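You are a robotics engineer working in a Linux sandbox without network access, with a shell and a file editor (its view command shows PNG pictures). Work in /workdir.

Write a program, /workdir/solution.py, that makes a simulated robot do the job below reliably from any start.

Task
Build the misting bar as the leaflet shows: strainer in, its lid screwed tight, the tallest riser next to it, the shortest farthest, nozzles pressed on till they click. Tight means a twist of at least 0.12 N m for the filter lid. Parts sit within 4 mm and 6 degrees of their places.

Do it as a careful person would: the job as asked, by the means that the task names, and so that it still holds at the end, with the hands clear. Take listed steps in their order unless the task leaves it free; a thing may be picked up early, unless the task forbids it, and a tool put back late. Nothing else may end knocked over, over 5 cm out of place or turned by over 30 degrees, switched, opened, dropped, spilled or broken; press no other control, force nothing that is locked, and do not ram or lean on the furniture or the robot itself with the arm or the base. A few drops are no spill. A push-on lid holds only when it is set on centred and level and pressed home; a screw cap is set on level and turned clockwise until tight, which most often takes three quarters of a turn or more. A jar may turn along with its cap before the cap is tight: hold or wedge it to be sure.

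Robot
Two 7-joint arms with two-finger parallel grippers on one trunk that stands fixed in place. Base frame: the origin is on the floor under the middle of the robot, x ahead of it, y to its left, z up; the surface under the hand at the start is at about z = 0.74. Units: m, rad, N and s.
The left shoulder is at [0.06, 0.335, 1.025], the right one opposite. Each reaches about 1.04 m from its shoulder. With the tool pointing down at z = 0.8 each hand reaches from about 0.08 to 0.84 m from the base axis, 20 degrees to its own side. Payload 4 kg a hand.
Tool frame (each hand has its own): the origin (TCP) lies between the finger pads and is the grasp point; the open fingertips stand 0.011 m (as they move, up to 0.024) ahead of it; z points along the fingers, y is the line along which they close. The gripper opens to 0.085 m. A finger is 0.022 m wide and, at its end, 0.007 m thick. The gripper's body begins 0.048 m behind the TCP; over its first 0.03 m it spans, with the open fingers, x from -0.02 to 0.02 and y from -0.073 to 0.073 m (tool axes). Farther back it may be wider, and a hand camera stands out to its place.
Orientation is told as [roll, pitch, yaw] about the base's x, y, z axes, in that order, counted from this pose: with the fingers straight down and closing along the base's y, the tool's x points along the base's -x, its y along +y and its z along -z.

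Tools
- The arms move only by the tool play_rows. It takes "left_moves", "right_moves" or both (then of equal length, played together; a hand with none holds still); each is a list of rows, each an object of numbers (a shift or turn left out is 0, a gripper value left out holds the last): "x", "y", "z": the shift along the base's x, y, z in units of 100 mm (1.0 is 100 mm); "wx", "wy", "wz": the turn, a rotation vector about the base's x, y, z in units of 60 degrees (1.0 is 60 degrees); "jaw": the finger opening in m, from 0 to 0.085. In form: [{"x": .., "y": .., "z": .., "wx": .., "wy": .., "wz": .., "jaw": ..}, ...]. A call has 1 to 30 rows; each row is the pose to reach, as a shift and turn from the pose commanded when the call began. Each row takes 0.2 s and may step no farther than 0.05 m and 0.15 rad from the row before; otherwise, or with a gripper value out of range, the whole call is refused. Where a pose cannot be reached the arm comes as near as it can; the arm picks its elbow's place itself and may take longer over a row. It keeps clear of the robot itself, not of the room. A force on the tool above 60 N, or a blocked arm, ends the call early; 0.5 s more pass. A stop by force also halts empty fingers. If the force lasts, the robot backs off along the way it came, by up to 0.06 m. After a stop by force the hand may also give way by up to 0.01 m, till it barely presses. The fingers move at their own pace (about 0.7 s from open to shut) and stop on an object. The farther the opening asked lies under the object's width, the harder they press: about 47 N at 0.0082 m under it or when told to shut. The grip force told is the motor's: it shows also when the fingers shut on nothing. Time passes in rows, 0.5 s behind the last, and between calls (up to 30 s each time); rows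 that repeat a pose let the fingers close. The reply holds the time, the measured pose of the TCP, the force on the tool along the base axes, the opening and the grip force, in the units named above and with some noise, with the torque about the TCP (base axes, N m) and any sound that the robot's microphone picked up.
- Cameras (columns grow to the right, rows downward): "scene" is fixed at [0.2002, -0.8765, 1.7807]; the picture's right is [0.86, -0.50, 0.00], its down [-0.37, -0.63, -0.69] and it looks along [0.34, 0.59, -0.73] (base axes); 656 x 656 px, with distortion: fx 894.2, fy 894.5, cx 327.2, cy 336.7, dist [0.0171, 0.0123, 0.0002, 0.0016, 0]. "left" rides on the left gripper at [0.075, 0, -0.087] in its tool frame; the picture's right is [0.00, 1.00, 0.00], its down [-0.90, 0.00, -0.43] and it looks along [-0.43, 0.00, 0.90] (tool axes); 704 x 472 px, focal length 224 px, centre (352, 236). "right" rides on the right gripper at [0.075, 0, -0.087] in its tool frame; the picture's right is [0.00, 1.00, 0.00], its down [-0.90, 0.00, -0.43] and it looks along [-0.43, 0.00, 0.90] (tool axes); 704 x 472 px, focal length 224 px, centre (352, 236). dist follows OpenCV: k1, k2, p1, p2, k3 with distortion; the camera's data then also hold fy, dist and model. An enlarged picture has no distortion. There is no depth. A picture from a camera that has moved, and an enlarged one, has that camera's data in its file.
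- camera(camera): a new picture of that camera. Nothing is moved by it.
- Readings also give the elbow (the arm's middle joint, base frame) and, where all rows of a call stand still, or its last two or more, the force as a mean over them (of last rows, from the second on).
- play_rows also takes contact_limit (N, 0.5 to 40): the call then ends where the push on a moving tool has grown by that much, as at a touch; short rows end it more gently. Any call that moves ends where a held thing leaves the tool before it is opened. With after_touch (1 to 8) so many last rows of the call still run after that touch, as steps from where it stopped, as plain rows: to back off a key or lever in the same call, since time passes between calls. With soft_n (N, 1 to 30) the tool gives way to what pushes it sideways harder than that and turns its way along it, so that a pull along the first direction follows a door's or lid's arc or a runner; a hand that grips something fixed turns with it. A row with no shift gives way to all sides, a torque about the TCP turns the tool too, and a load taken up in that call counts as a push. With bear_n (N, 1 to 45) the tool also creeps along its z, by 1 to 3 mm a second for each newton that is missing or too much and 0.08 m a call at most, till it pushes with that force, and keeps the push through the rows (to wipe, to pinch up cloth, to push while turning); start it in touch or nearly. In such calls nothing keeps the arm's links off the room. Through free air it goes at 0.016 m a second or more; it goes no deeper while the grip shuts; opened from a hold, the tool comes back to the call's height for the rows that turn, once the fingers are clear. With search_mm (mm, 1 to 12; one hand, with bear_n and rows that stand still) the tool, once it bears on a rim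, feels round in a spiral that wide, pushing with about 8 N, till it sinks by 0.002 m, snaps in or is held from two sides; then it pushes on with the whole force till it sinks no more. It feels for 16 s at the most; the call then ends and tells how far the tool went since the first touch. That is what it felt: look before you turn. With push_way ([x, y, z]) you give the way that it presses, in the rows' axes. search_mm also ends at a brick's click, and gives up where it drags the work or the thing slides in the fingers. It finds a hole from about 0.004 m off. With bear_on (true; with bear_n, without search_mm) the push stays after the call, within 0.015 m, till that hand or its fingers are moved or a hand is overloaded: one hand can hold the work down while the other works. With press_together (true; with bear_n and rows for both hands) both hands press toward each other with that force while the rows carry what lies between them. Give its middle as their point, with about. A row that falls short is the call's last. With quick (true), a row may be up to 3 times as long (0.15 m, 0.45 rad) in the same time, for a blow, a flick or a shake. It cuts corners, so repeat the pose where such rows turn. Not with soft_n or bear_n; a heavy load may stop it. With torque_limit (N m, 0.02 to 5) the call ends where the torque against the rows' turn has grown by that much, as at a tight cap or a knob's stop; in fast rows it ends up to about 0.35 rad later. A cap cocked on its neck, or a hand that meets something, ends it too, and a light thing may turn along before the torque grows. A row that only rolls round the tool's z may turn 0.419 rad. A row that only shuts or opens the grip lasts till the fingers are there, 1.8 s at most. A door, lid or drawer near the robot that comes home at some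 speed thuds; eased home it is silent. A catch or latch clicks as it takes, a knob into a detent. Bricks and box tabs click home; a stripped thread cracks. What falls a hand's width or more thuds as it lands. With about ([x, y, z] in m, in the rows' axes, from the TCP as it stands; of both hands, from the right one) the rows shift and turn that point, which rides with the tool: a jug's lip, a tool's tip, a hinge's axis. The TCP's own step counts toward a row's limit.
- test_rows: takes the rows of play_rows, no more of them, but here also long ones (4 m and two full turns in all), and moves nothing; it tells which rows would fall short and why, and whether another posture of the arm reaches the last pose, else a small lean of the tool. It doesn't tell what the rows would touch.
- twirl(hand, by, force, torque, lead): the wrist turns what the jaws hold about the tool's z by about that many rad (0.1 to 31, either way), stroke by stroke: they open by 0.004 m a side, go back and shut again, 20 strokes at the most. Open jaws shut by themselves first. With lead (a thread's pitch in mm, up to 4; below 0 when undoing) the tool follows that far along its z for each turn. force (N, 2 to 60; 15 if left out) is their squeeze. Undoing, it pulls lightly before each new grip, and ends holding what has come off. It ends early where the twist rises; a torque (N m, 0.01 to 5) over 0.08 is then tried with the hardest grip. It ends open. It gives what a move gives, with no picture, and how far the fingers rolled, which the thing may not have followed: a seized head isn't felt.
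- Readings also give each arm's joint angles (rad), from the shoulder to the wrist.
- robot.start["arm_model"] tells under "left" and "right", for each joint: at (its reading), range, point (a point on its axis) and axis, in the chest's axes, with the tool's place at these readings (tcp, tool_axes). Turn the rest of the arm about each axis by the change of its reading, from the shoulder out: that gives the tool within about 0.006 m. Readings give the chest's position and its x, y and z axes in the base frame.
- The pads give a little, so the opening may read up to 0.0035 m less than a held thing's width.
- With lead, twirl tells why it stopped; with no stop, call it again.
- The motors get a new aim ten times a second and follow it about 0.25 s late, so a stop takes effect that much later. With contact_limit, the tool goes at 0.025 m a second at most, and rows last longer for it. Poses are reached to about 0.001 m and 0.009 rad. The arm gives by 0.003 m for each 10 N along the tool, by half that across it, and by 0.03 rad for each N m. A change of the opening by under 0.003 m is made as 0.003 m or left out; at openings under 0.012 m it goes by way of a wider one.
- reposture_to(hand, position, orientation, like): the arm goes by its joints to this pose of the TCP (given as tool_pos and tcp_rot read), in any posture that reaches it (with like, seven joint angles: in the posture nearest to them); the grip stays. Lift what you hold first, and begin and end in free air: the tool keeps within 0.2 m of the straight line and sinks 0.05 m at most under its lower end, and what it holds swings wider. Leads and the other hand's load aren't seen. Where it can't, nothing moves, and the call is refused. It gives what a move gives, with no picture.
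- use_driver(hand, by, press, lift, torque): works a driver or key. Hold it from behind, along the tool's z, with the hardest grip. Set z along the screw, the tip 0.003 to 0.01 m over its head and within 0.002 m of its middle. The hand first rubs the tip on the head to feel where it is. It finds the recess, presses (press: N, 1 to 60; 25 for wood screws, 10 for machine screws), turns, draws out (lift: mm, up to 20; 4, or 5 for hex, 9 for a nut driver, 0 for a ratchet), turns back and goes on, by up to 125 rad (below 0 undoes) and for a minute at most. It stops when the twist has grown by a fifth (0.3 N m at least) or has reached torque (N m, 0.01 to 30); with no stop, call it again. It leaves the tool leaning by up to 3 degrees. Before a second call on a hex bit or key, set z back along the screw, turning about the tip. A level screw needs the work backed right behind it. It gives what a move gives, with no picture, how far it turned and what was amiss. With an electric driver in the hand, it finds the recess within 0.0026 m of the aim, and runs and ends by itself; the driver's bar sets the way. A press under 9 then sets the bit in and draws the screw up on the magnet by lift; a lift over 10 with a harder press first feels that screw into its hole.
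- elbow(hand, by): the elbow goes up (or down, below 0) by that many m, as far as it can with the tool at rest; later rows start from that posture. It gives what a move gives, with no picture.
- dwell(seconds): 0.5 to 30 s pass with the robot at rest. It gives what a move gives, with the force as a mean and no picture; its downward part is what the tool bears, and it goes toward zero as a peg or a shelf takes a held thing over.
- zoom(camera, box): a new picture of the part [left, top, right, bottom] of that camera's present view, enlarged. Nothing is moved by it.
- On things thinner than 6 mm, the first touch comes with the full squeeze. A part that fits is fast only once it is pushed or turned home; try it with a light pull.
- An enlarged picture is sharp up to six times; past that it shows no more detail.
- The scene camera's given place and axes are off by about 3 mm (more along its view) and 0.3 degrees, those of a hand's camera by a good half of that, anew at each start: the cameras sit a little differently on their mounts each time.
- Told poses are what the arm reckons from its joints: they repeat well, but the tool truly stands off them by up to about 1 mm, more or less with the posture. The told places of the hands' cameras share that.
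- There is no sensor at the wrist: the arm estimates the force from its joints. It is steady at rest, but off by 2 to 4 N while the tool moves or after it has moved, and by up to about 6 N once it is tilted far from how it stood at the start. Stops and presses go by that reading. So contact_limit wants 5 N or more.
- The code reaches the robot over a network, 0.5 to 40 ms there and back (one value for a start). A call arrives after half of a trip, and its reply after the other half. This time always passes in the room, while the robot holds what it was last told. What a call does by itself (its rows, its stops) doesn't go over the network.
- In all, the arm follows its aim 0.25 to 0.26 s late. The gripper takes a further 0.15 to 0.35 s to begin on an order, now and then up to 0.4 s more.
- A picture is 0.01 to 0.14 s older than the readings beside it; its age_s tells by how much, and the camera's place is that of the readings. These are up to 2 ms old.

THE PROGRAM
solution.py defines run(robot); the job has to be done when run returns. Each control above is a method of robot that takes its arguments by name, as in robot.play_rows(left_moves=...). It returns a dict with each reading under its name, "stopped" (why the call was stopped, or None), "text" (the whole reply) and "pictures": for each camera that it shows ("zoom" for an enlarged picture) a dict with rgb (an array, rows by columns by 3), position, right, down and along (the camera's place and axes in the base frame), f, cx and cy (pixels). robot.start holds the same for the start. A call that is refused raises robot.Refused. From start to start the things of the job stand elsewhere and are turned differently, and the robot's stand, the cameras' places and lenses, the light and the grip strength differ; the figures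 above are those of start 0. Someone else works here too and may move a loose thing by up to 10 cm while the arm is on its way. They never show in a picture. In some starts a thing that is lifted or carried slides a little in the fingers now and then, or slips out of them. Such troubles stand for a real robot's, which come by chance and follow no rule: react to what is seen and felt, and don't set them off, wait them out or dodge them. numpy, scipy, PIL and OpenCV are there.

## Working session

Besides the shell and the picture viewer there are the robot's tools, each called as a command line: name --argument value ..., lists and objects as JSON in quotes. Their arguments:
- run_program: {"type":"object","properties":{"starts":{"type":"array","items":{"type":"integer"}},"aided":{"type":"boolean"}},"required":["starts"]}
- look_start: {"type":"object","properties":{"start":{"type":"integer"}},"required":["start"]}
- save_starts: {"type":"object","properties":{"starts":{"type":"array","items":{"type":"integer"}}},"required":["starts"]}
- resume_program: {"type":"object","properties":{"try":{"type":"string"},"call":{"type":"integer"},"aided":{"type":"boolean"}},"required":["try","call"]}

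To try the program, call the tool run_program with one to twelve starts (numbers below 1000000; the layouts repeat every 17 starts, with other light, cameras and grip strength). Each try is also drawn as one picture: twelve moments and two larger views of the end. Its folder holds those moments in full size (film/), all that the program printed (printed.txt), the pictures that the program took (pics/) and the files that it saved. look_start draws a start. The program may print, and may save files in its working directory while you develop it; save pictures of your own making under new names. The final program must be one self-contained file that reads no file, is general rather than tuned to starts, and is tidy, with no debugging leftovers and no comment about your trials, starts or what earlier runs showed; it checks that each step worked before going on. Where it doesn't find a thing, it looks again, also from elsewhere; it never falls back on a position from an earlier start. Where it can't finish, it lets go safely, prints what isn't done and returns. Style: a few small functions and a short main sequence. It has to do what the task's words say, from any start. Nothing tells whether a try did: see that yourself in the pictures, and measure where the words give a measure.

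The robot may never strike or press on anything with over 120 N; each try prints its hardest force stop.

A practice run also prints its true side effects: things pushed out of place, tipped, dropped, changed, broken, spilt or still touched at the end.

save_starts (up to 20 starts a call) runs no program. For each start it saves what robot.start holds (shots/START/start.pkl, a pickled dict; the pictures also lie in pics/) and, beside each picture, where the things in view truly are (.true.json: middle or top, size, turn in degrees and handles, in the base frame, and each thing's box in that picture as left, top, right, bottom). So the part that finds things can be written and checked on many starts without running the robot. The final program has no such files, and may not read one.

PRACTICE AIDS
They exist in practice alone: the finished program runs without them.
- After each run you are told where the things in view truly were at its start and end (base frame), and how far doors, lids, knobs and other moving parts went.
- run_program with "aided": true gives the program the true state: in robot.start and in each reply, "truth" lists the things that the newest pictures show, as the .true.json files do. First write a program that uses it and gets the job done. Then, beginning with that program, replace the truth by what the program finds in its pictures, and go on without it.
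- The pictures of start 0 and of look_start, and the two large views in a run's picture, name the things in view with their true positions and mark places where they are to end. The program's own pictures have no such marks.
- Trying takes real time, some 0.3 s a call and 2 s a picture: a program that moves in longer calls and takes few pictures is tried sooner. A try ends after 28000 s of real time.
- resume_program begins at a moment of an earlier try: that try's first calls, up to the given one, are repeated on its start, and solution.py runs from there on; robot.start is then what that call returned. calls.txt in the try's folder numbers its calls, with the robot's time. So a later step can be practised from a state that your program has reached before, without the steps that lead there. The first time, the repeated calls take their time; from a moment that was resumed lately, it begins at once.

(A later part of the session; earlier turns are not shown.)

```bash
cd /workdir && wc -l src/*.py dev/*.py && cat src/a_head.py src/b_vision.py
```

```text
   199 src/a_head.py
   183 src/b_vision.py
   182 src/c_scene.py
   185 src/d_arm.py
   152 src/e_plan.py
   332 src/f_job.py
    18 dev/c1.py
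    16 dev/c2.py
    22 dev/c3.py
    12 dev/c4.py
    11 dev/data.py
    25 dev/dbg.py
    17 dev/e1.py
    17 dev/e10.py
    18 dev/e11.py
    30 dev/e2.py
    30 dev/e3.py
     9 dev/e4.py
    23 dev/e5.py
    28 dev/e6.py
    17 dev/e7.py
    24 dev/e8.py
    17 dev/e9.py
     2 dev/ed.py
    70 dev/fit0.py
    18 dev/g1.py
    87 dev/hook.py
    12 dev/k1.py
    73 dev/lib0.py
    13 dev/sheet.py
    15 dev/t_noz.py
    20 dev/t_noz2.py
    29 dev/t_plan.py
    28 dev/t_rank.py
    11 dev/t_rank2.py
    25 dev/t_survey.py
  1970 total
"""Builds the misting bar: strainer, filter lid, three risers and three nozzles."""
import heapq
from dataclasses import dataclass, replace
from functools import cache, cached_property
from itertools import islice, product, takewhile

import cv2
import numpy as np
from scipy.spatial.transform import Rotation

MM = 1e-3
X, Y, Z = np.eye(3)
TABLE_Z, BOARD_Z, RACK_Z = 0.740, 0.752, 0.780


class Trouble(Exception):
    """A step did not go as planned."""


# ---------------------------------------------------------------- geometry

def unit(v):
    return v / np.maximum(np.linalg.norm(v, axis=-1, keepdims=True), 1e-12)


def turn(rotvec):
    return Rotation.from_rotvec(rotvec).as_matrix()


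def angle(a, b):
    return np.arctan2(np.linalg.norm(np.cross(a, b)), a @ b)


def swing(a, b):
    """Rotation vector of the shortest turn that takes direction a to direction b."""
    return unit(np.cross(a, b) + 1e-9 * np.cross(a, [0.6, 0.7, 0.4])) * angle(a, b)


def around(count):
    return np.arange(count) * 2 * np.pi / count


@dataclass(frozen=True, eq=False)
class Pose:
    """A frame: its origin p and its axes, the columns of R."""
    p: np.ndarray
    R: np.ndarray

    def __matmul__(self, other):
        return Pose(self.place(other.p), self.R @ other.R)

    def __add__(self, shift):
        return Pose(self.p + shift, self.R)

    def place(self, points):
        return self.p + np.asarray(points) @ self.R.T

    def local(self, points):
        return (points - self.p) @ self.R

    def inverse(self):
        return Pose(-self.p @ self.R, self.R.T)


@dataclass(frozen=True, eq=False)
class Solid:
    """A box about a frame's origin, or with two half sizes a cylinder along its z."""
    frame: Pose
    half: tuple

    def distance(self, points):
        local = self.frame.local(points)
        if len(self.half) == 2:
            local = np.stack([np.hypot(local[..., 0], local[..., 1]), local[..., 2]], -1)
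        beyond = abs(local) - self.half
        return np.linalg.norm(beyond.clip(0), axis=-1) + beyond.max(-1).clip(None, 0)


def block(frame, low, high):
    return Solid(Pose(frame.place(np.add(low, high) / 2), frame.R), tuple(np.subtract(high, low) / 2))


def clearance(points, solids):
    return min((solid.distance(points).min() for solid in solids), default=np.inf)


@dataclass(frozen=True, eq=False)
class Shape:
    """A body of revolution: its section as (radius, height over the foot) in mm."""
    name: str
    section: tuple
    crown: float = 1.0      # how much of its top shows when it stands in a socket
    grips: tuple = ()       # heights at which to take it
    jaw: float = 0.0        # the opening asked for to hold it
    bands: tuple = ()       # (colour, from height, to height in mm, weight), the most telling one first

    @cached_property
    def corners(self):
        return np.array(self.section) * MM

    @cached_property
    def radius(self):
        return self.corners[:, 0].max()

    @cached_property
    def length(self):
        return self.corners[:, 1].max()

    @cached_property
    def raster(self):
        """The inside of the section in cells of 0.1 mm, with an empty border."""
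        cells = np.zeros((round(self.length * 1e4) + 3, round(self.radius * 1e4) + 3), np.uint8)
        cv2.fillPoly(cells, [np.round(self.corners * 1e4 + [0, 1]).astype(np.int32)], 1)
        return cv2.erode(cells, np.ones((3, 3), np.uint8))

    def contains(self, points):
        row = np.clip(points[..., 2] * 1e4 + 1.5, 0, self.raster.shape[0] - 1)
        col = np.clip(np.hypot(points[..., 0], points[..., 1]) * 1e4 + 0.5, 0, self.raster.shape[1] - 1)
        return self.raster[row.astype(int), col.astype(int)] > 0


def riser(name, length):
    section = (0, 0), (7.45, 0), (7.45, length - 12), (5, length - 12), (5, length - 2), (3.5, length), (0, length)
    return Shape(name, section, crown=0.03, grips=((length - 30) * MM, 0.05))


RISERS = riser("tall riser", 142), riser("medium riser", 112), riser("short riser", 82)
STRAINER = Shape("strainer", ((0, 0), (12.5, 0), (14.4, 2), (14.4, 8), (13.8, 8.2), (13.8, 37.8), (14.4, 38),
                              (14.4, 50), (12.5, 52), (0, 52)), crown=0.012, grips=(0.047,), jaw=0.025,
                 bands=(("red", 38, 52, 1), ("grey", 8.2, 37.8, 0.3), ("red", 0, 8, 1)))
LID = Shape("filter lid", ((0, 20), (21, 20), (21, 0), (25.3, 0), (25.2, 33.6), (0, 33.6)),
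            grips=(0.018,), jaw=0.045, bands=(("lid", 0, 34, 1),))
NOZZLE = Shape("nozzle", ((0, 12), (5.3, 12), (5.3, 0), (9.95, 0), (9.95, 17.9), (5.8, 23), (4.1, 23.1), (4.1, 26.9),
                          (0, 28)), grips=(0.009, 0.012), bands=(("blue", 0, 23, 1), ("brass", 23.1, 28, 3)))
BOWL = Shape("bowl", ((15.1, 0), (20.1, 0), (20.1, 38), (15.1, 38)), crown=0.002)
PORT = Shape("port", ((7.7, 0), (11.7, 0), (11.7, 19.5), (11.7, 23.5), (7.7, 23.5)), crown=0.0045)


@dataclass(frozen=True, eq=False)
class Seat:
    """The place of one part in the finished bar."""
    name: str
    shape: Shape
    host: Shape         # what the part goes into or onto; its foot is at SOCKET_Z
    y: float            # along the manifold, from its middle
    rim: float          # the part starts to go in this high over the host's foot
    depth: float        # and then goes this far
    force: float        # under at most this push


SOCKET_Z, BOWL_Y, PORT_YS = 0.789, 0.0935, (0.0135, -0.0515, -0.1165)
STRAINER_SEAT = Seat("strainer in the bowl", STRAINER, BOWL, BOWL_Y, BOWL.length, BOWL.length, 0)
LID_SEAT = Seat("lid on the bowl", LID, STRAINER, BOWL_Y, BOWL.length, 0.007, 0)
RISER_SEATS = [Seat(f"{r.name} in its port", r, PORT, y, PORT.length, PORT.length, 12) for r, y in zip(RISERS, PORT_YS)]
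NOZZLE_SEATS = [Seat(f"nozzle on the {r.name}", NOZZLE, r, y, r.length, 0.012, 28) for r, y in zip(RISERS, PORT_YS)]
SEATS = [STRAINER_SEAT, LID_SEAT, *RISER_SEATS, *NOZZLE_SEATS]


@dataclass(frozen=True, eq=False)
class Part:
    """A shape in its place. The lowest `hidden` metres of it are out of sight."""
    shape: Shape
    foot: np.ndarray
    axis: np.ndarray
    hidden: float = -1.0
    score: float = 0.0

    def at(self, height):
        return self.foot + height * self.axis

    @property
    def middle(self):
        """The middle of what is in sight."""
        return self.at((max(self.hidden, 0) + self.shape.length) / 2)

    @cached_property
    def frame(self):
        return Pose(self.foot, turn(swing(Z, self.axis)))

    @cached_property
    def solid(self):
        return Solid(self.frame + self.axis * self.shape.length / 2, (self.shape.radius, self.shape.length / 2))

    def moved(self, pose):
        return replace(self, foot=pose.place(self.foot), axis=pose.R @ self.axis)

    def shifted(self, shift):
        return replace(self, foot=self.foot + shift)

    def turned(self, rotation, pivot):
        return self.moved(Pose(pivot - rotation @ pivot, rotation))

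    def surface(self, low=0.0, high=1.0):
        """Points round the corners of its section, between two heights."""
        corners = self.shape.corners[abs(2 * self.shape.corners[:, 1] - low - high) < high - low + 1e-5]
        r, z, a = np.broadcast_arrays(*corners.T[..., None], around(20))
        return self.frame.place(np.stack([r * np.cos(a), r * np.sin(a), z], -1).reshape(-1, 3))


# ---------------------------------------------------------------- pictures

def ramp(value, low, high):
    return np.clip((value - low) / (high - low), 0, 1)


class Picture:
    def __init__(self, data, held=None):
        self.held = held
        self.rgb = data["rgb"].astype(np.float32)
        self.eye = np.array(data["position"])
        self.axes = np.array([data["right"], data["down"], data["along"]])
        self.f, self.centre = data["f"], np.array([data["cx"], data["cy"]])

    def project(self, points):
        local = (points - self.eye) @ self.axes.T
        return self.centre + self.f * local[..., :2] / np.maximum(local[..., 2:], MM)

    def pixel(self, point):
        """The width in metres that a pixel covers at this point."""
        return max((point - self.eye) @ self.axes[2], MM) / self.f

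    def shows(self, points):
        """Which of the points lie within the picture and not behind a part in the hand."""
        where = self.project(points)
        inside = ((where > 3) & (where < np.array(self.rgb.shape[1::-1]) - 3)).all(-1)
        if self.held is None:
            return inside
        rays = points[:, None] + (self.eye - points[:, None]) * np.linspace(0, 1, 60)[:, None]
        return inside & (self.held.solid.distance(rays).min(1) > 1.5 * MM)

    def sample(self, image, points):
        """The image's values at a 2-d array of points, NaN outside it."""
        where = (self.project(points) - 0.5).astype(np.float32)
        return cv2.remap(image, where, None, cv2.INTER_LINEAR, borderValue=(np.nan,) * 4)

    @cached_property
    def tone(self):
        return cv2.GaussianBlur(self.rgb, (0, 0), 1.0)

    @cached_property
    def colours(self):
        """For each colour that matters, how much every pixel looks like it, from 0 to 1."""
        total = self.rgb.sum(-1) + 10
        r, g, b = np.moveaxis(self.rgb, -1, 0) / total
        green, warm, light = 2 * g - r - b, r - b, total / 775
        plain = ramp(green, 0.11, 0.06)
        return {"board": 1 - plain, "lid": ramp(green, 0.18, 0.25), "red": ramp(green, -0.05, -0.11),
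                "blue": ramp(warm, -0.09, -0.16), "brass": ramp(warm, 0.18, 0.3), "light": light * plain,
                "grey": ramp(abs(green), 0.1, 0.05) * ramp(abs(warm), 0.14, 0.06)}


def outline(part, picture):
    """Points on the edges of a part that the picture can show, and the ways across these edges."""
    frame, corners = part.frame, part.shape.corners
    view = frame.local(picture.eye)
    rows = [(r, z, a, 0, 0, 1) for r, z in corners if r > 0 for a in around(int(16 + 2 * r / MM))]
    for (r1, z1), (r2, z2) in zip(corners, corners[1:]):
        if z2 - z1 < MM:
            continue
        slope = (r2 - r1) / (z2 - z1)
        cosine = (r1 + slope * (view[2] - z1)) / (np.hypot(*view[:2]) + 1e-9)
        if abs(cosine) < 1:
            rows += [(r1 + slope * (z - z1), z, np.arctan2(view[1], view[0]) + side * np.arccos(cosine), slope, 1, 0)
                     for z in np.arange(z1 + 0.6 * MM, z2, 1.5 * MM) for side in (-1, 1)]
    r, z, a, outward, upward, sideways = np.array(rows).T
    cos, sin = np.cos(a), np.sin(a)
    points = np.c_[r * cos, r * sin, z]
    tangents = np.c_[outward * cos - sideways * sin, outward * sin + sideways * cos, upward]
    sight = unit(view - points)
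    rays = points[:, None] + sight[:, None] * np.geomspace(0.3 * MM, 0.15, 40)[:, None]
    shown = (z > part.hidden) & ~part.shape.contains(rays).any(1)
    points, across = frame.place(points), unit(np.cross(tangents, sight)) @ frame.R.T
    shown &= picture.shows(points)
    return points[shown], across[shown]


def edge_offsets(picture, points, across, reach):
    """How far from each point the picture has its edge, and how clear that edge is."""
    offsets, step = np.linspace(-reach, reach, 21, retstep=True)
    tones = picture.sample(picture.tone, points[:, None] + across[:, None] * offsets[:, None])
    slope = np.nan_to_num(np.linalg.norm(tones[:, 2:] - tones[:, :-2], axis=-1))
    before, here, after = slope[:, :-2], slope[:, 1:-1], slope[:, 2:]
    peaks = here * ((here > before) & (here >= after)) * np.exp(-2 * (offsets[2:-2] / reach) ** 2)
    best = np.arange(len(points)), peaks.argmax(1)
    fine = 0.5 * (before - after)[best] / np.minimum((before - 2 * here + after)[best], -1e-6)
    span = min(2 * step / picture.pixel(points.mean(0)), 2.5)
    contrast = here[best] / span / np.sqrt(np.nan_to_num(tones[:, 10]).mean(-1) + 10)
    return offsets[2:-2][best[1]] + step * fine.clip(-1, 1), (peaks[best] > 0) * ramp(contrast, 0.1, 0.6)


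def fit(guess, pictures, loose, rounds=12):
    """Moves a part till its outline lies on the pictures' edges, and scores the match from 0 to 1.

    `loose` tells how far off the guess may be: in x, y, z and in the lean of its axis.
    """
    part, drift, reach = guess, np.zeros(6), max(0.25 * guess.shape.radius, 3.5 * MM)
    stiffness = np.diag(1 / np.array([*loose, loose[3], loose[3]]) ** 2)
    for stage in np.minimum(np.linspace(0, 1.3, rounds), 1):
        normal, right, matches = stiffness.copy(), -stiffness @ drift, []
        for picture in pictures:
            pixel = picture.pixel(part.middle)
            width = reach ** (1 - stage) * (4 * pixel) ** stage
            points, across = outline(part, picture)
            if len(points) < 8:
                continue
            offset, clear = edge_offsets(picture, points, across, width)
            levers = np.c_[across, np.cross(points - part.middle, across)]
            weighted = levers.T * clear / (1 + (4 * offset / width) ** 2) * 3 / width ** 2
            normal += weighted @ levers
            right += weighted @ offset
            matches.extend(clear * np.exp(-(offset / max(1.5 * pixel, 0.3 * MM)) ** 2))
        step = np.linalg.solve(normal, right)
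        drift += step
        part = part.turned(turn(step[3:]), part.middle).shifted(step[:3])
    return replace(part, score=sum(matches) / (len(matches) + 10))


def slide_to_colours(guesses, picture, reach=20):
    """Shifts each guess across the picture to where its colours match best, and scores that."""
    shape = guesses[0].shape
    cell = shape.radius / 20 / picture.pixel(guesses[0].middle)
    corners = np.vstack([picture.project(g.surface()) for g in guesses])
    origin, size = corners.min(0), (np.ptp(corners, axis=0) / cell).astype(int) + 2
    grid = np.float32(origin + cell * np.mgrid[-reach:size[0] + reach, -reach:size[1] + reach].T - 0.5)
    seen = [weight * (cv2.remap(picture.colours[colour], grid, None, cv2.INTER_LINEAR, borderValue=0.35) - 0.4)
            for colour, _, _, weight in shape.bands]
    for guess in guesses:
        canvas, level = np.full(size[::-1], -1, np.int16), guess.frame.local(picture.eye)[2] / MM
        for k in np.argsort([-abs((low + high) / 2 - level) for _, low, high, _ in shape.bands]):
            points = (picture.project(guess.surface(*np.array(shape.bands[k][1:3]) * MM)) - origin) / cell
            cv2.fillConvexPoly(canvas, cv2.convexHull(np.round(points).astype(np.int32)), int(k))
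        gain = sum(cv2.matchTemplate(view, np.float32(canvas == k), cv2.TM_CCORR) for k, view in enumerate(seen))
        _, best, _, at = cv2.minMaxLoc(gain)
        shift = (np.array(at) - reach) * cell * picture.pixel(guess.middle) @ picture.axes[:2]
        yield replace(guess.shifted(shift), score=best / 1000)


def locate(guesses, pictures, loose, trust=0.05):
    """The best fit that can be made from the guesses. The first is the likeliest and has a head start, `trust`."""
    if guesses[0].shape.bands:
        rough = list(slide_to_colours(guesses, pictures[-1]))
    else:
        rough = [fit(guess, pictures, loose, rounds=4) for guess in guesses]
    chosen, least = rough[:1], max(part.score for part in rough) - 0.15
    for part in sorted(rough, key=lambda p: -p.score):
        if part.score > least and all(angle(part.axis, other.axis) > 0.3 or
                                      np.linalg.norm(part.foot - other.foot) > 3 * MM for other in chosen):
            chosen.append(part)
    fits = [fit(part, pictures, loose) for part in chosen[:7]]
    return max(fits, key=lambda part: part.score + trust * (part is fits[0]))


CELL = 2 * MM
GRID = np.stack(np.meshgrid(np.arange(0.2, 1.0, CELL), np.arange(-0.75, 0.75, CELL), indexing="ij"), -1)


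def match(pictures, colour, z, inside, outside, yaws=(0,), where=True, apart=0.02):
    """Yields (score, pose), best first, where on the level z a pattern has the colour and its surround has not.

    Both are lists of rectangles: x, y, half width in x, half width in y.
    """
    points = np.dstack([GRID, np.full(GRID.shape[:2], z)])
    view = np.fmax.reduce([p.sample(p.colours[colour], points) for p in pictures])
    where, view = where & np.isfinite(view), np.nan_to_num(view)
    cells = int(max(np.hypot(abs(x) + u, abs(y) + v) for x, y, u, v in outside) / CELL)
    offsets = np.moveaxis(np.mgrid[-cells:cells + 1, -cells:cells + 1], 0, -1) * CELL
    best, best_yaw = np.full(view.shape, -np.inf), np.zeros(view.shape)
    for yaw in yaws:
        local = offsets @ turn(yaw * Z)[:2, :2]
        inner, outer = (np.max([ramp((box[2:] - abs(local - box[:2])).min(-1), -CELL / 2, CELL / 2)
                                for box in boxes], 0) for boxes in (inside, outside))
        outer *= 1 - inner
        score = cv2.filter2D(view, -1, inner / inner.sum() - outer / outer.sum())
        best_yaw[score > best] = yaw
        best = np.maximum(best, score)
    best[~where] = -np.inf
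    while True:
        cell = np.unravel_index(best.argmax(), best.shape)
        yield best[cell], Pose(points[cell], turn(best_yaw[cell] * Z))
        best[np.linalg.norm(GRID - GRID[cell], axis=-1) < apart] = -np.inf
```

```bash
cd /workdir && cat src/c_scene.py src/d_arm.py
```

```text
# ---------------------------------------------------------------- the bench

FOUND = 0.45                                # a fit that scores less has not found its part
UPRIGHT = (0.02, 0.02, 2 * MM, 0.005)       # how loosely a guess is held, see fit
STANDING = (0.02, 0.02, 5 * MM, 0.003)
RESTING = (0.02, 0.02, 5 * MM, 0.3)
FREE = (0.02, 0.02, 0.02, 0.2)
AXES = [turn(a * Z) @ turn(tilt * Y) @ Z for tilt in np.linspace(0, np.pi, 9)
        for a in around(max(1, round(24 * np.sin(tilt))))]
YAWS = np.radians(np.arange(-20, 21))


def yaw_of(pose):
    return np.arctan2(pose.R[1, 0], pose.R[0, 0])


def grid_in(frame):
    """The cells of GRID as x and y in a level frame."""
    return np.moveaxis((GRID - frame.p[:2]) @ frame.R[:2, :2], -1, 0)


def nudged(part):
    return [part.shifted(4 * MM * (i * X + j * Y)) for i, j in product((0, -1, 1), repeat=2)]


def socketed(shape, foot):
    return Part(shape, foot, Z, hidden=shape.length - shape.crown)


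class Bench:
    """What is known about the things on the table."""

    def __init__(self, pictures):
        score, self.board = next(match(pictures, "board", BOARD_Z, [(0, 0, 0.128, 0.328)], [(0, 0, 0.15, 0.35)], YAWS))
        if score < 0.4:
            raise Trouble("the board is not in sight")
        x, y = grid_in(self.board)
        self.on_board = (abs(x) < 0.1) & (abs(y) < 0.3)
        _, self.rack = max((next(match([picture], "light", RACK_Z, [(0, 0, 0.095, 0.02)], [(0, 0, 0.103, 0.028)],
                                       [yaw_of(self.board)], self.on_board)) for picture in pictures),
                           key=lambda found: found[0])
        _, self.leaflet = next(match(pictures, "light", TABLE_Z, [(0.005, 0, 0.005, 0.21)], [(0, 0, 0.01, 0.225)],
                                     YAWS, (abs(x - 0.2) < 0.07) & (abs(y) < 0.25)))
        x, y = grid_in(self.leaflet)
        self.off_leaflet = (x < 0.005) | (abs(y) > 0.21 + x)
        self.manifold = self.board
        self.find_manifold(pictures)
        self.manifold = max((self.manifold, self.manifold @ Pose(0 * Z, turn(np.pi * Z))), key=lambda way: sum(
            np.nansum(p.sample(p.colours["brass"], way.place(np.linspace([[0, 0.125, 0.02]], [[0, 0.15, 0.02]]))))
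            for p in pictures))
        self.loose, self.built, self.failed_grasps = [], {}, []

    def find_manifold(self, pictures):
        """Finds the two bright strips of the manifold's plate."""
        strips, surround = ([(side * x, 0, u, v) for side in (-1, 1)]
                            for x, u, v in ((0.035, 0.01, 0.1515), (0.045, 0.02, 0.165)))
        score, plate = next(match(pictures, "light", BOARD_Z + 2 * MM, strips, surround,
                                  yaw_of(self.manifold) + 1.5 * YAWS, self.on_board))
        if score > 0.35:
            self.manifold = plate

    def socket(self, y):
        return self.manifold.place([0, y, SOCKET_Z - self.manifold.p[2]])

    def host(self, seat):
        return socketed(seat.host, self.socket(seat.y))

    def seated(self, seat):
        return Part(seat.shape, self.socket(seat.y) + (seat.rim - self.built.get(seat, seat.depth)) * Z, Z)

    def solids(self, without=()):
        """Everything that a hand can run into."""
        leaning = self.leaflet @ Pose(0 * Z, turn(0.45 * Y))
        fixed = [block(self.board, (-0.7, -1.5, -0.2), (0.7, 1.5, TABLE_Z - BOARD_Z)),
                 block(self.board, (-0.129, -0.329, -0.1), (0.129, 0.329, 0)),
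                 block(self.rack, (-0.095, -0.02, -0.1), (0.095, 0.02, 0)),
                 block(leaning, (0, -0.213, -0.05), (0.2, 0.213, 0.3)),
                 block(self.manifold, (-0.045, -0.152, -0.1), (0.045, 0.152, 0.001)),
                 block(self.manifold, (-0.018, -0.152, -0.1), (0.018, 0.152, 0.038)),
                 Solid(Pose(self.socket(BOWL_Y), self.manifold.R), (0.025, 0.023))]
        parts = [socketed(BOWL, self.socket(BOWL_Y))] + [socketed(PORT, self.socket(y)) for y in PORT_YS]
        parts += [self.seated(seat) for seat in self.built] + self.loose
        return fixed + [part.solid for part in parts if part not in without]

    def floor(self, points):
        """The height of what loose parts lie on at these points."""
        return np.where((abs(self.board.local(points)[..., :2]) < [0.126, 0.326]).all(-1), BOARD_Z, TABLE_Z)

    def settle(self, part, eye):
        """Puts a part level and on the floor, where that is within the doubt of one look."""
        flat = np.ptp(self.floor(part.surface())) == 0
        for axis in (Z, unit(part.axis * [1, 1, 0])):
            if angle(part.axis, axis) < (0.25 if flat else 0.08):
                part = part.turned(turn(swing(part.axis, axis)), part.middle)
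        sight, points = part.middle - eye, part.surface()
        gap = (points[:, 2] - self.floor(points)).min()
        return part.shifted(sight * gap / -sight[2]) if gap < 0.035 * -sight[2] else part

    def resting(self, shape, eye, spot, axis):
        """A guess: the part rests on the floor with this axis, its telling colour in line with the spot."""
        part, sight = Part(shape, spot - np.mean(shape.bands[0][1:3]) * MM * axis, axis), spot - eye
        for _ in range(2):
            part = part.shifted(sight * (part.surface()[:, 2].min() - self.floor(part.middle)) / -sight[2])
        return part

    def look_at(self, arm, shape, spot, earlier=None):
        """Works out how a coloured part lies whose telling colour shows at the spot.

        Seen end on, its lean is hard to tell: it is taken to stand, or to lie as it did, unless that clearly fails.
        """
        guesses = [self.resting(shape, arm.eye, spot, axis) for axis in AXES]
        pictures, likely = [arm.zoom(guesses)], earlier or guesses[0]
        expected = locate([likely], pictures, STANDING if likely.axis[2] > 0.7 else RESTING)
        other = locate(guesses, pictures, RESTING)
        doubt = 0.22 if earlier and expected.score > FOUND else 0.1
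        return self.settle(other if other.score > expected.score + doubt else expected, arm.eye)

    def look_again(self, arm, part):
        """Finds a loose part anew, near where it was."""
        if part.shape.bands:
            return self.look_at(arm, part.shape, part.at(np.mean(part.shape.bands[0][1:3]) * MM), part)
        found = locate(nudged(part), [arm.zoom([part])], UPRIGHT if part.hidden > 0 else RESTING)
        return found if part.hidden > 0 else self.settle(found, arm.eye)

    def sits(self, arm, seat, host):
        """Whether the part is to be seen in its seat on this host."""
        home = replace(self.seated(seat), foot=host.at(seat.rim - self.built[seat]))
        if seat.host in (BOWL, PORT):
            home = socketed(seat.shape, home.foot)
        picture = arm.zoom([home])
        part = max((fit(guess, [picture], (0.02, 0.02, 2 * MM, 0.03)) for guess in nudged(home)), key=lambda p: p.score)
        return part.score > FOUND and np.linalg.norm(part.middle - home.middle) < 9 * MM

    def find_coloured(self, arm, picture, shape):
        size = 0.9 * shape.radius
        spots = match([picture], shape.bands[0][0], 0.77, [(0, 0, size, size)], [(0, 0, 2 * size, 2 * size)],
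                      where=self.off_leaflet, apart=2 * size)
        built = [self.seated(seat).solid for seat in self.built if seat.shape is shape]
        for _, spot in takewhile(lambda found: found[0] > 0.25, islice(spots, 8)):
            if clearance(np.linspace(spot.p, picture.eye, 100), built) > 4 * MM:
                yield self.look_at(arm, shape, spot.p)

    def find_racked(self, arm, shapes):
        for x in (-0.06, 0, 0.06):
            guesses = [socketed(shape, self.rack.place([x, 0, -0.024])) for shape in shapes]
            picture = arm.zoom(guesses)
            yield max((locate(nudged(guess), [picture], UPRIGHT) for guess in guesses), key=lambda part: part.score)

    def find_fallen(self, arm, picture, shape):
        half = shape.length / 2
        spots = match([picture], "grey", 0.754, [(0, 0, half, 0.007)], [(0, 0, half + 0.01, 0.016)],
                      around(72)[:36], self.off_leaflet, apart=0.03)
        for _, spot in takewhile(lambda found: found[0] > 0.2, islice(spots, 4)):
            sight = spot.p - picture.eye
            middle = spot.p + sight * (spot.p[2] - self.floor(spot.p) - shape.radius) / -sight[2]
            guesses = [Part(shape, middle + (slide - half) * axis, axis)
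                       for slide in (0, 0.005, -0.005, 0.01, -0.01) for axis in (spot.R[:, 0], -spot.R[:, 0])]
            yield self.settle(locate(guesses, [arm.zoom(guesses)], RESTING), picture.eye)

    def survey(self, arm, wanted):
        """Finds the manifold and the loose parts in the arm's present view. `wanted` lists the shapes to expect."""
        picture, self.loose = arm.look(), []
        self.find_manifold([picture])
        risers = [shape for shape in RISERS if shape in wanted]
        if risers:
            self.note(self.find_racked(arm, risers), wanted)
        for shape in dict.fromkeys(wanted):
            if shape.bands:
                self.note(self.find_coloured(arm, picture, shape), wanted)
            elif shape is wanted[0] and not self.having(shape):
                self.note(self.find_fallen(arm, picture, shape), wanted)

    def note(self, parts, wanted):
        for part in sorted(parts, key=lambda p: -p.score):
            if (part.score > FOUND and len(self.having(part.shape)) < wanted.count(part.shape)
                    and clearance(part.middle, [other.solid for other in self.loose]) > 0):
                self.loose.append(part)

    def having(self, shape):
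        return [part for part in self.loose if part.shape is shape]


# ---------------------------------------------------------------- the arms

DOWNWARD = np.diag([-1.0, 1.0, -1.0])           # the tool's axes at roll, pitch and yaw 0
OVERVIEW = turn(-0.26 * Y) @ turn(np.pi * Z) @ DOWNWARD     # the camera looks straight down
EASY_JOINTS = [0.3, 0.3, 0.3, 1.55, 0, 1.07, 0]
WRIST, REACH = 0.31, 0.733      # from the TCP to the wrist, and at most from there to the shoulder


def fingertip(gap):
    """How far ahead of the TCP the fingertips stand at this opening."""
    return np.sqrt(0.057 ** 2 - (gap / 2 - 0.0055) ** 2) - 0.0327


@cache
def hand_points(gap_mm):
    """Points on the hand, its camera and the wrist, in the tool frame."""
    h, t = gap_mm / 2, fingertip(gap_mm * MM) / MM
    boxes = [((-11, h, t - 37), (11, h + 7, t), 4), ((-7.5, h + 7, t - 40), (7.5, h + 13, t - 6), 5),
             ((-13.5, h, t - 55), (13.5, h + 30, t - 40), 8), ((-18, h, t - 72), (18, min(h + 42, 73), t - 55), 10),
             ((-20, 0, -95), (20, 73, -48), 11), ((-62, 0, -122), (-35, 15, -80), 11),
             ((60, 0, -115), (100, 16, -80), 11), ((38, 0, -162), (80, 47, -136), 14),
             ((-38, 0, -340), (38, 38, -95), 14)]
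    points = np.array([point for low, high, step in boxes
                       for point in product(*(np.linspace(a, b, int((b - a) / step) + 2) for a, b in zip(low, high)))
                       if point[0] in (low[0], high[0]) or point[1] == high[1] or point[2] in (low[2], high[2])])
    return np.vstack([points, points * [1, -1, 1]]) * MM


def glide(start, end, step=0.04, far_way=False):
    """Poses along a straight line, no farther apart than rows may be, the wrist rolling the near or the far way."""
    lean = swing(start.R[:, 2], end.R[:, 2])
    roll = Rotation.from_matrix((turn(lean) @ start.R).T @ end.R).as_rotvec()[2]
    roll -= far_way * np.copysign(2 * np.pi, roll)
    count = int(max(np.linalg.norm(end.p - start.p) / step, np.hypot(np.linalg.norm(lean), roll) / 0.12)) + 1
    return [Pose(start.p + u * (end.p - start.p), turn(u * lean) @ start.R @ turn(u * roll * Z))
            for u in np.arange(1, count + 1) / count]


def backed(pose, distance):
    return pose + -distance * pose.R[:, 2]


def near(a, b, distance, rotation):
    return np.linalg.norm(a.p - b.p) < distance and Rotation.from_matrix(a.R.T @ b.R).magnitude() < rotation


def leans(pose):
    return pose.R[2, 2] > -0.8


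class Arm:
    def __init__(self, robot, side, readings):
        self.robot, self.side, self.readings = robot, side, readings
        self.sign = 1 if side == "left" else -1
        self.shoulder = np.array([0.06, 0.335 * self.sign, 1.025])
        self.held = None        # the part in the hand, in the tool frame
        self.aim = None         # the commanded pose, while something keeps the tool from reaching it
        self.range_factor = 1   # the held part's distance from the camera as felt, over that as seen
        self.unloaded = 0       # the upward force that is read with nothing touched
        self.clicked = False
        picture = self.look()
        self.mount = self.pose.inverse() @ Pose(picture.eye, picture.axes.T)
        self.focal, self.size = picture.f, np.array(picture.rgb.shape[1::-1])

    def reading(self, name):
        return np.array(self.readings[f"{self.side}_{name}"])

    @property
    def pose(self):
        return Pose(self.reading("tool_pos"), Rotation.from_euler("xyz", self.reading("tcp_rot")).as_matrix() @ DOWNWARD)

    @property
    def eye(self):
        return self.pose.place(self.mount.p)

    @property
    def load(self):
        """The part in the hand, in the base frame."""
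        return self.held and self.held.moved(self.pose)

    def look(self):
        return Picture(self.robot.camera(camera=self.side)["pictures"][self.side])

    def zoom(self, parts, past_load=False):
        """An enlarged picture round these parts."""
        points = np.vstack([part.surface(part.hidden) for part in parts])
        local = (self.pose @ self.mount).local(points)
        depth = local[:, 2:].clip(0.02)
        where, margin = self.focal * local[:, :2] / depth + self.size / 2, self.focal * 0.012 / depth.mean()
        low, high = (where.min(0) - margin).clip(0, self.size), (where.max(0) + margin).clip(0, self.size)
        half = np.maximum((high - low) / 2, 40)
        middle = ((low + high) / 2).clip(half, self.size - half)
        box = np.round([*(middle - half), *(middle + half)]).astype(int).tolist()
        return Picture(self.robot.zoom(camera=self.side, box=box)["pictures"]["zoom"], past_load and self.load or None)

    def act(self, control, **arguments):
        """Runs a control that moves the robot, and returns why it stopped, if it did."""
        try:
            reply = getattr(self.robot, control)(**arguments)
        except self.robot.Refused as refusal:
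            raise Trouble(f"{control} was refused: {refusal}") from refusal
        self.readings.update(reply)
        self.clicked |= any(sound in str(reply.get("heard")) for sound in ("snap", "click"))
        return reply["stopped"]

    def rows(self, path):
        """The path as rows. Their turns run on past half a turn."""
        start, rows, last = self.aim or self.pose, [], np.zeros(3)
        for pose in path:
            rotvec = Rotation.from_matrix(pose.R @ start.R.T).as_rotvec()
            last = min(rotvec, rotvec - 2 * np.pi * unit(rotvec), key=lambda r: np.linalg.norm(r - last))
            values = np.r_[(pose.p - start.p) / 0.1, last / (np.pi / 3)].tolist()
            rows.append(dict(zip(("x", "y", "z", "wx", "wy", "wz"), values)))
        return {f"{self.side}_moves": rows}

    def can_follow(self, path):
        samples = [path[i] for i in np.linspace(0, len(path) - 1, min(len(path), 30)).round().astype(int)]
        try:
            return "fall short" not in self.robot.test_rows(**self.rows(samples))["text"]
        except self.robot.Refused:
            return False

    def play(self, path, touching=False, **options):
        stopped = self.act("play_rows", **self.rows(path), **options)
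        self.aim = path[-1]
        if stopped or not touching and (near(self.pose, self.aim, 2 * MM, 0.025) or self.can_follow(path[-1:])):
            self.aim = None
        return stopped

    def follow(self, path):
        path = (glide(self.aim, self.pose) if self.aim else []) + path
        for first in range(0, len(path), 20):
            if stopped := self.play(path[first:first + 20]):
                raise Trouble(f"the {self.side} arm stopped: {stopped}")
        if not near(self.pose, path[-1], 0.01, 0.08):
            raise Trouble(f"the {self.side} arm fell short")

    def move(self, goal, step=0.03):
        self.follow(glide(self.pose, goal, step))

    def feel(self, goal, step):
        """Moves toward the goal till it touches something, and returns how far short it is."""
        path = glide(self.pose, goal, max(step, np.linalg.norm(goal.p - self.pose.p) / 29))
        self.unloaded, self.clicked = self.reading("wrist_force")[2], False
        self.play(path, touching=True, contact_limit=8)
        return np.linalg.norm(goal.p - self.pose.p)

    def push_down(self, force):
        """Steps down till something clicks, the push has reached the force, or 12 mm have given way."""
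        lowest = self.pose.p[2] - 0.012
        while not self.clicked and self.reading("wrist_force")[2] - self.unloaded < force and self.pose.p[2] > lowest:
            aim = self.aim or self.pose
            if aim.p[2] < lowest - 0.025 or self.play([aim + -2 * MM * Z], touching=True):
                break

    def ease_off(self):
        if self.aim:
            self.move(self.pose)

    def set_jaw(self, opening):
        self.act("play_rows", **{f"{self.side}_moves": [{"jaw": float(min(opening, 0.085))}]})

    def holds(self):
        """Whether the part that was taken is still between the fingers."""
        return bool(self.held and self.reading("grasp_force") > 5
                    and self.reading("finger_gap") > max(self.held.shape.jaw + MM, 4 * MM))

    def within_reach(self, pose):
        """The pose, drawn toward the shoulder on its level as far as the arm's length asks."""
        x, y, z = backed(pose, WRIST).p - self.shoulder
        excess = np.hypot(x, y) - np.sqrt(max((REACH - 0.008) ** 2 - z ** 2, 0.01))
        return pose + -max(excess, 0) * unit(np.array([x, y, 0]))

    def strain(self, pose):
        """How awkward a pose is: near the end of the arm's reach, or with the wrist rolled far.

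        A hand that leans swings its elbow out, and on the left there is a wall.
        """
        wrist = backed(pose, WRIST).p - self.shoulder
        reach, easy = np.linalg.norm(wrist), (unit(wrist * [1, 1, 0]) + Z) @ pose.R
        if reach > REACH or (self.side == "left" and leans(pose) and wrist[1] > -0.15):
            return np.inf
        return (max(reach - 0.65, 0.42 - reach, 0) / 0.07) ** 2 + (np.arctan2(easy[1], easy[0]) / 2.2) ** 4
```

```bash
cd /workdir && cat src/e_plan.py
```

```text
# ---------------------------------------------------------------- planning

BITE = 6 * MM       # the fingertips reach this far past the middle of a grip
STANDOFF = 0.06     # the hand waits this far back from a grip
HOVER = 0.035       # and holds a part this high over its seat
SLANTS = {0: 0, 12: 0.1, 25: 0.1, -25: 0.6, 75: 0.2, 83: 0.05, 90: 0, 97: 0.2, 105: 0.8}     # degrees: cost


@dataclass(frozen=True, eq=False)
class Grasp:
    part: Part
    pose: Pose
    opening: float


def best_first(options, full_cost):
    """Yields the options, given as (least cost, option), by that cost plus the one that is slow to work out."""
    heap = [(cost, False, index, option) for index, (cost, option) in enumerate(options) if cost < np.inf]
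    heapq.heapify(heap)
    while heap:
        cost, complete, index, option = heapq.heappop(heap)
        if complete:
            yield cost, option
        elif (more := full_cost(option)) < np.inf:
            heapq.heappush(heap, (cost + more, True, index, option))


def crowding(poses, gap, solids):
    """A cost for how close the hand comes to the solids in these poses; infinite if it would touch one."""
    points = np.vstack([pose.place(hand_points(round(gap / MM))) for pose in poses])
    gaps = np.array([solid.distance(points).min() for solid in solids])
    return np.inf if gaps.min() < 0.8 * MM else (2 * ramp(gaps, 0.007, 0) ** 2).sum()


def crossing(arm, start, end, far_way):
    """A level path. A hand that leans at one end only does so in place, and travels upright."""
    if leans(start) == leans(end):
        return glide(start, end, 0.02, far_way)
    place = start if leans(start) else end
    via = arm.within_reach(Pose(place.p, turn(swing(place.R[:, 2], -Z)) @ place.R))
    return glide(start, via, 0.02, far_way and leans(end)) + glide(via, end, 0.02, far_way and leans(start))


def route(arm, goal, solids, then=()):
    """The lowest clear path to the goal, if the arm can follow it and then go on through the further poses."""
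    start, points = arm.pose, hand_points(round(arm.reading("finger_gap") / MM))
    if arm.held:
        points = np.vstack([points, arm.held.surface(), np.linspace(arm.held.foot, arm.held.at(arm.held.shape.length))])
    room = min(0.02, clearance(start.place(points), solids) - MM, clearance(goal.place(points), solids) - MM)
    farther = max(start, goal, key=lambda pose: pose.p[0])
    for aside, far_way in product((0, 0.2 * arm.sign)[:1 + (farther.p[0] > 0.7)], (False, True)):
        for level in np.arange(min(start.p[2], goal.p[2]), 1.15, 0.025):
            over_start, over_goal = (arm.within_reach(pose + [0, aside * (pose is farther), max(level - pose.p[2], 0)])
                                     for pose in (start, goal))
            path = glide(start, over_start) + crossing(arm, over_start, over_goal, far_way) + glide(over_goal, goal)
            if all(clearance(pose.place(points), solids) >= room for pose in path[::-1]):
                if arm.can_follow(path + list(then)):
                    return path
                break
    return None


def first_route(arm, options, waypoints, solids):
    """The first of the ranked options whose waypoints the arm can get to, and the path to the first of these."""
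    for _, option in islice(options, 16):
        goal, *then = waypoints(option)
        if path := route(arm, goal, solids, then):
            return option, path
    return None, None


def grip_pose(point, x, z, shape):
    bite = min(BITE, shape.radius - 2.5 * MM)
    return Pose(point + z * (bite - fingertip(2 * shape.radius)), np.c_[x, np.cross(z, x), z])


def side_grip(part, height, slant, roll):
    """A grip across the part. At slant 0 the fingers point down its axis, at 90 its top is on the camera's side."""
    across, slant = part.frame.R @ turn(roll * Z) @ X, np.radians(slant)
    return grip_pose(part.at(height), np.sin(slant) * part.axis + np.cos(slant) * across,
                     np.sin(slant) * across - np.cos(slant) * part.axis, part.shape)


def upright_over(held, foot, heading):
    """The tool pose that holds the part upright with its foot here, the hand heading this way."""
    level = turn(swing(held.axis, Z))
    side = level[:, 1]
    rotation = turn((heading + np.pi / 2 - np.arctan2(-side[1], -side[0])) * Z) @ level
    return Pose(foot - rotation @ held.foot, rotation)


def rank_seatings(arm, held, seat, bench, solids):
    """The ways to seat a held part, best first: a heading, and the poses of a first look, over the host and in it."""
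    options = []
    for heading in around(36):
        over = upright_over(held, bench.host(seat).at(seat.rim) + HOVER * Z, heading)
        for aside in ([-0.08, 0.1, 0], [-0.08, -0.1, 0]) if leans(over) else ([-0.065, 0, 0],):
            poses = [over + turn(heading * Z) @ aside, over, over + (4 * MM - HOVER - seat.depth) * Z]
            options.append((max(map(arm.strain, poses)), (heading, poses)))

    def crowded(option):
        first, over, home = option[1]
        level = [first] + glide(first, over)
        if clearance(np.vstack([pose.place(held.surface()) for pose in level]), solids) < 8 * MM:
            return np.inf
        return crowding(level + [home], 2 * held.shape.radius + 0.01, solids)

    return best_first(options, crowded)


def seating_grips(arm, part, seat, bench):
    """Yields (cost, tool pose) for the grips from which the part can go straight to its seat."""
    solids = bench.solids(without=[part])
    level = np.arctan2(*(part.frame.R[2, 1::-1] * -1))
    for (rank, height), (slant, cost) in product(enumerate(part.shape.grips), SLANTS.items()):
        poses = [side_grip(part, height, slant, level + roll) for roll in around(60)]
        poses = [pose for pose in poses if pose.R[2, 2] < -0.6]
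        if poses:
            placing, _ = next(rank_seatings(arm, part.moved(poses[0].inverse()), seat, bench, solids), (np.inf, None))
            yield from ((cost + 0.3 * rank + placing, pose) for pose in poses)


def shifting_grips(part):
    """Yields (cost, tool pose) for grips that are good enough to put a part down elsewhere, on its side if need be."""
    for yaw, pitch, tilt in product(around(48), (0, 0.12, -0.12, 0.75, -0.75), (0, 0.1, -0.1)):
        x, y, z = (turn(yaw * Z) @ turn(pitch * Y) @ turn(tilt * X) @ DOWNWARD).T
        if z @ part.axis < 0.8:
            skew = abs(np.sin(2 * angle(y, part.axis)))
            yield 3 * skew + abs(pitch) + 2 * abs(tilt), grip_pose(part.middle, x, z, part.shape)


def grasp_waypoints(grasp):
    return [backed(grasp.pose, STANDOFF), grasp.pose, grasp.pose + 0.035 * Z]


def plan_grasp(arm, bench, grips):
    """The best of the grips, given as {part: [(cost, tool pose)]}, that the arm can get to, and the path there."""
    options = []
    for part, poses in grips.items():
        for cost, pose in poses:
            width = 2 * abs(pose.local(part.surface())[:, 1]).max()
            cost += sum(2 for failed in bench.failed_grasps if near(failed, pose, 0.015, 0.3))
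            cost += max(map(arm.strain, grasp_waypoints(Grasp(part, pose, width))))
            options += [(cost + extra, Grasp(part, pose, width + play))
                        for play, extra in ((0.016, 0), (0.01, 0.3), (0.006, 0.8)) if width + play < 0.085]
    others = {part: bench.solids(without=[part]) for part in grips}
    ranked = best_first(options, lambda grasp: crowding([grasp.pose, backed(grasp.pose, 0.02), backed(grasp.pose, 0.04)],
                                                        grasp.opening, others[grasp.part])
                        + crowding([grasp.pose], 0.085, [grasp.part.solid]))
    return first_route(arm, ranked, grasp_waypoints, bench.solids())
```

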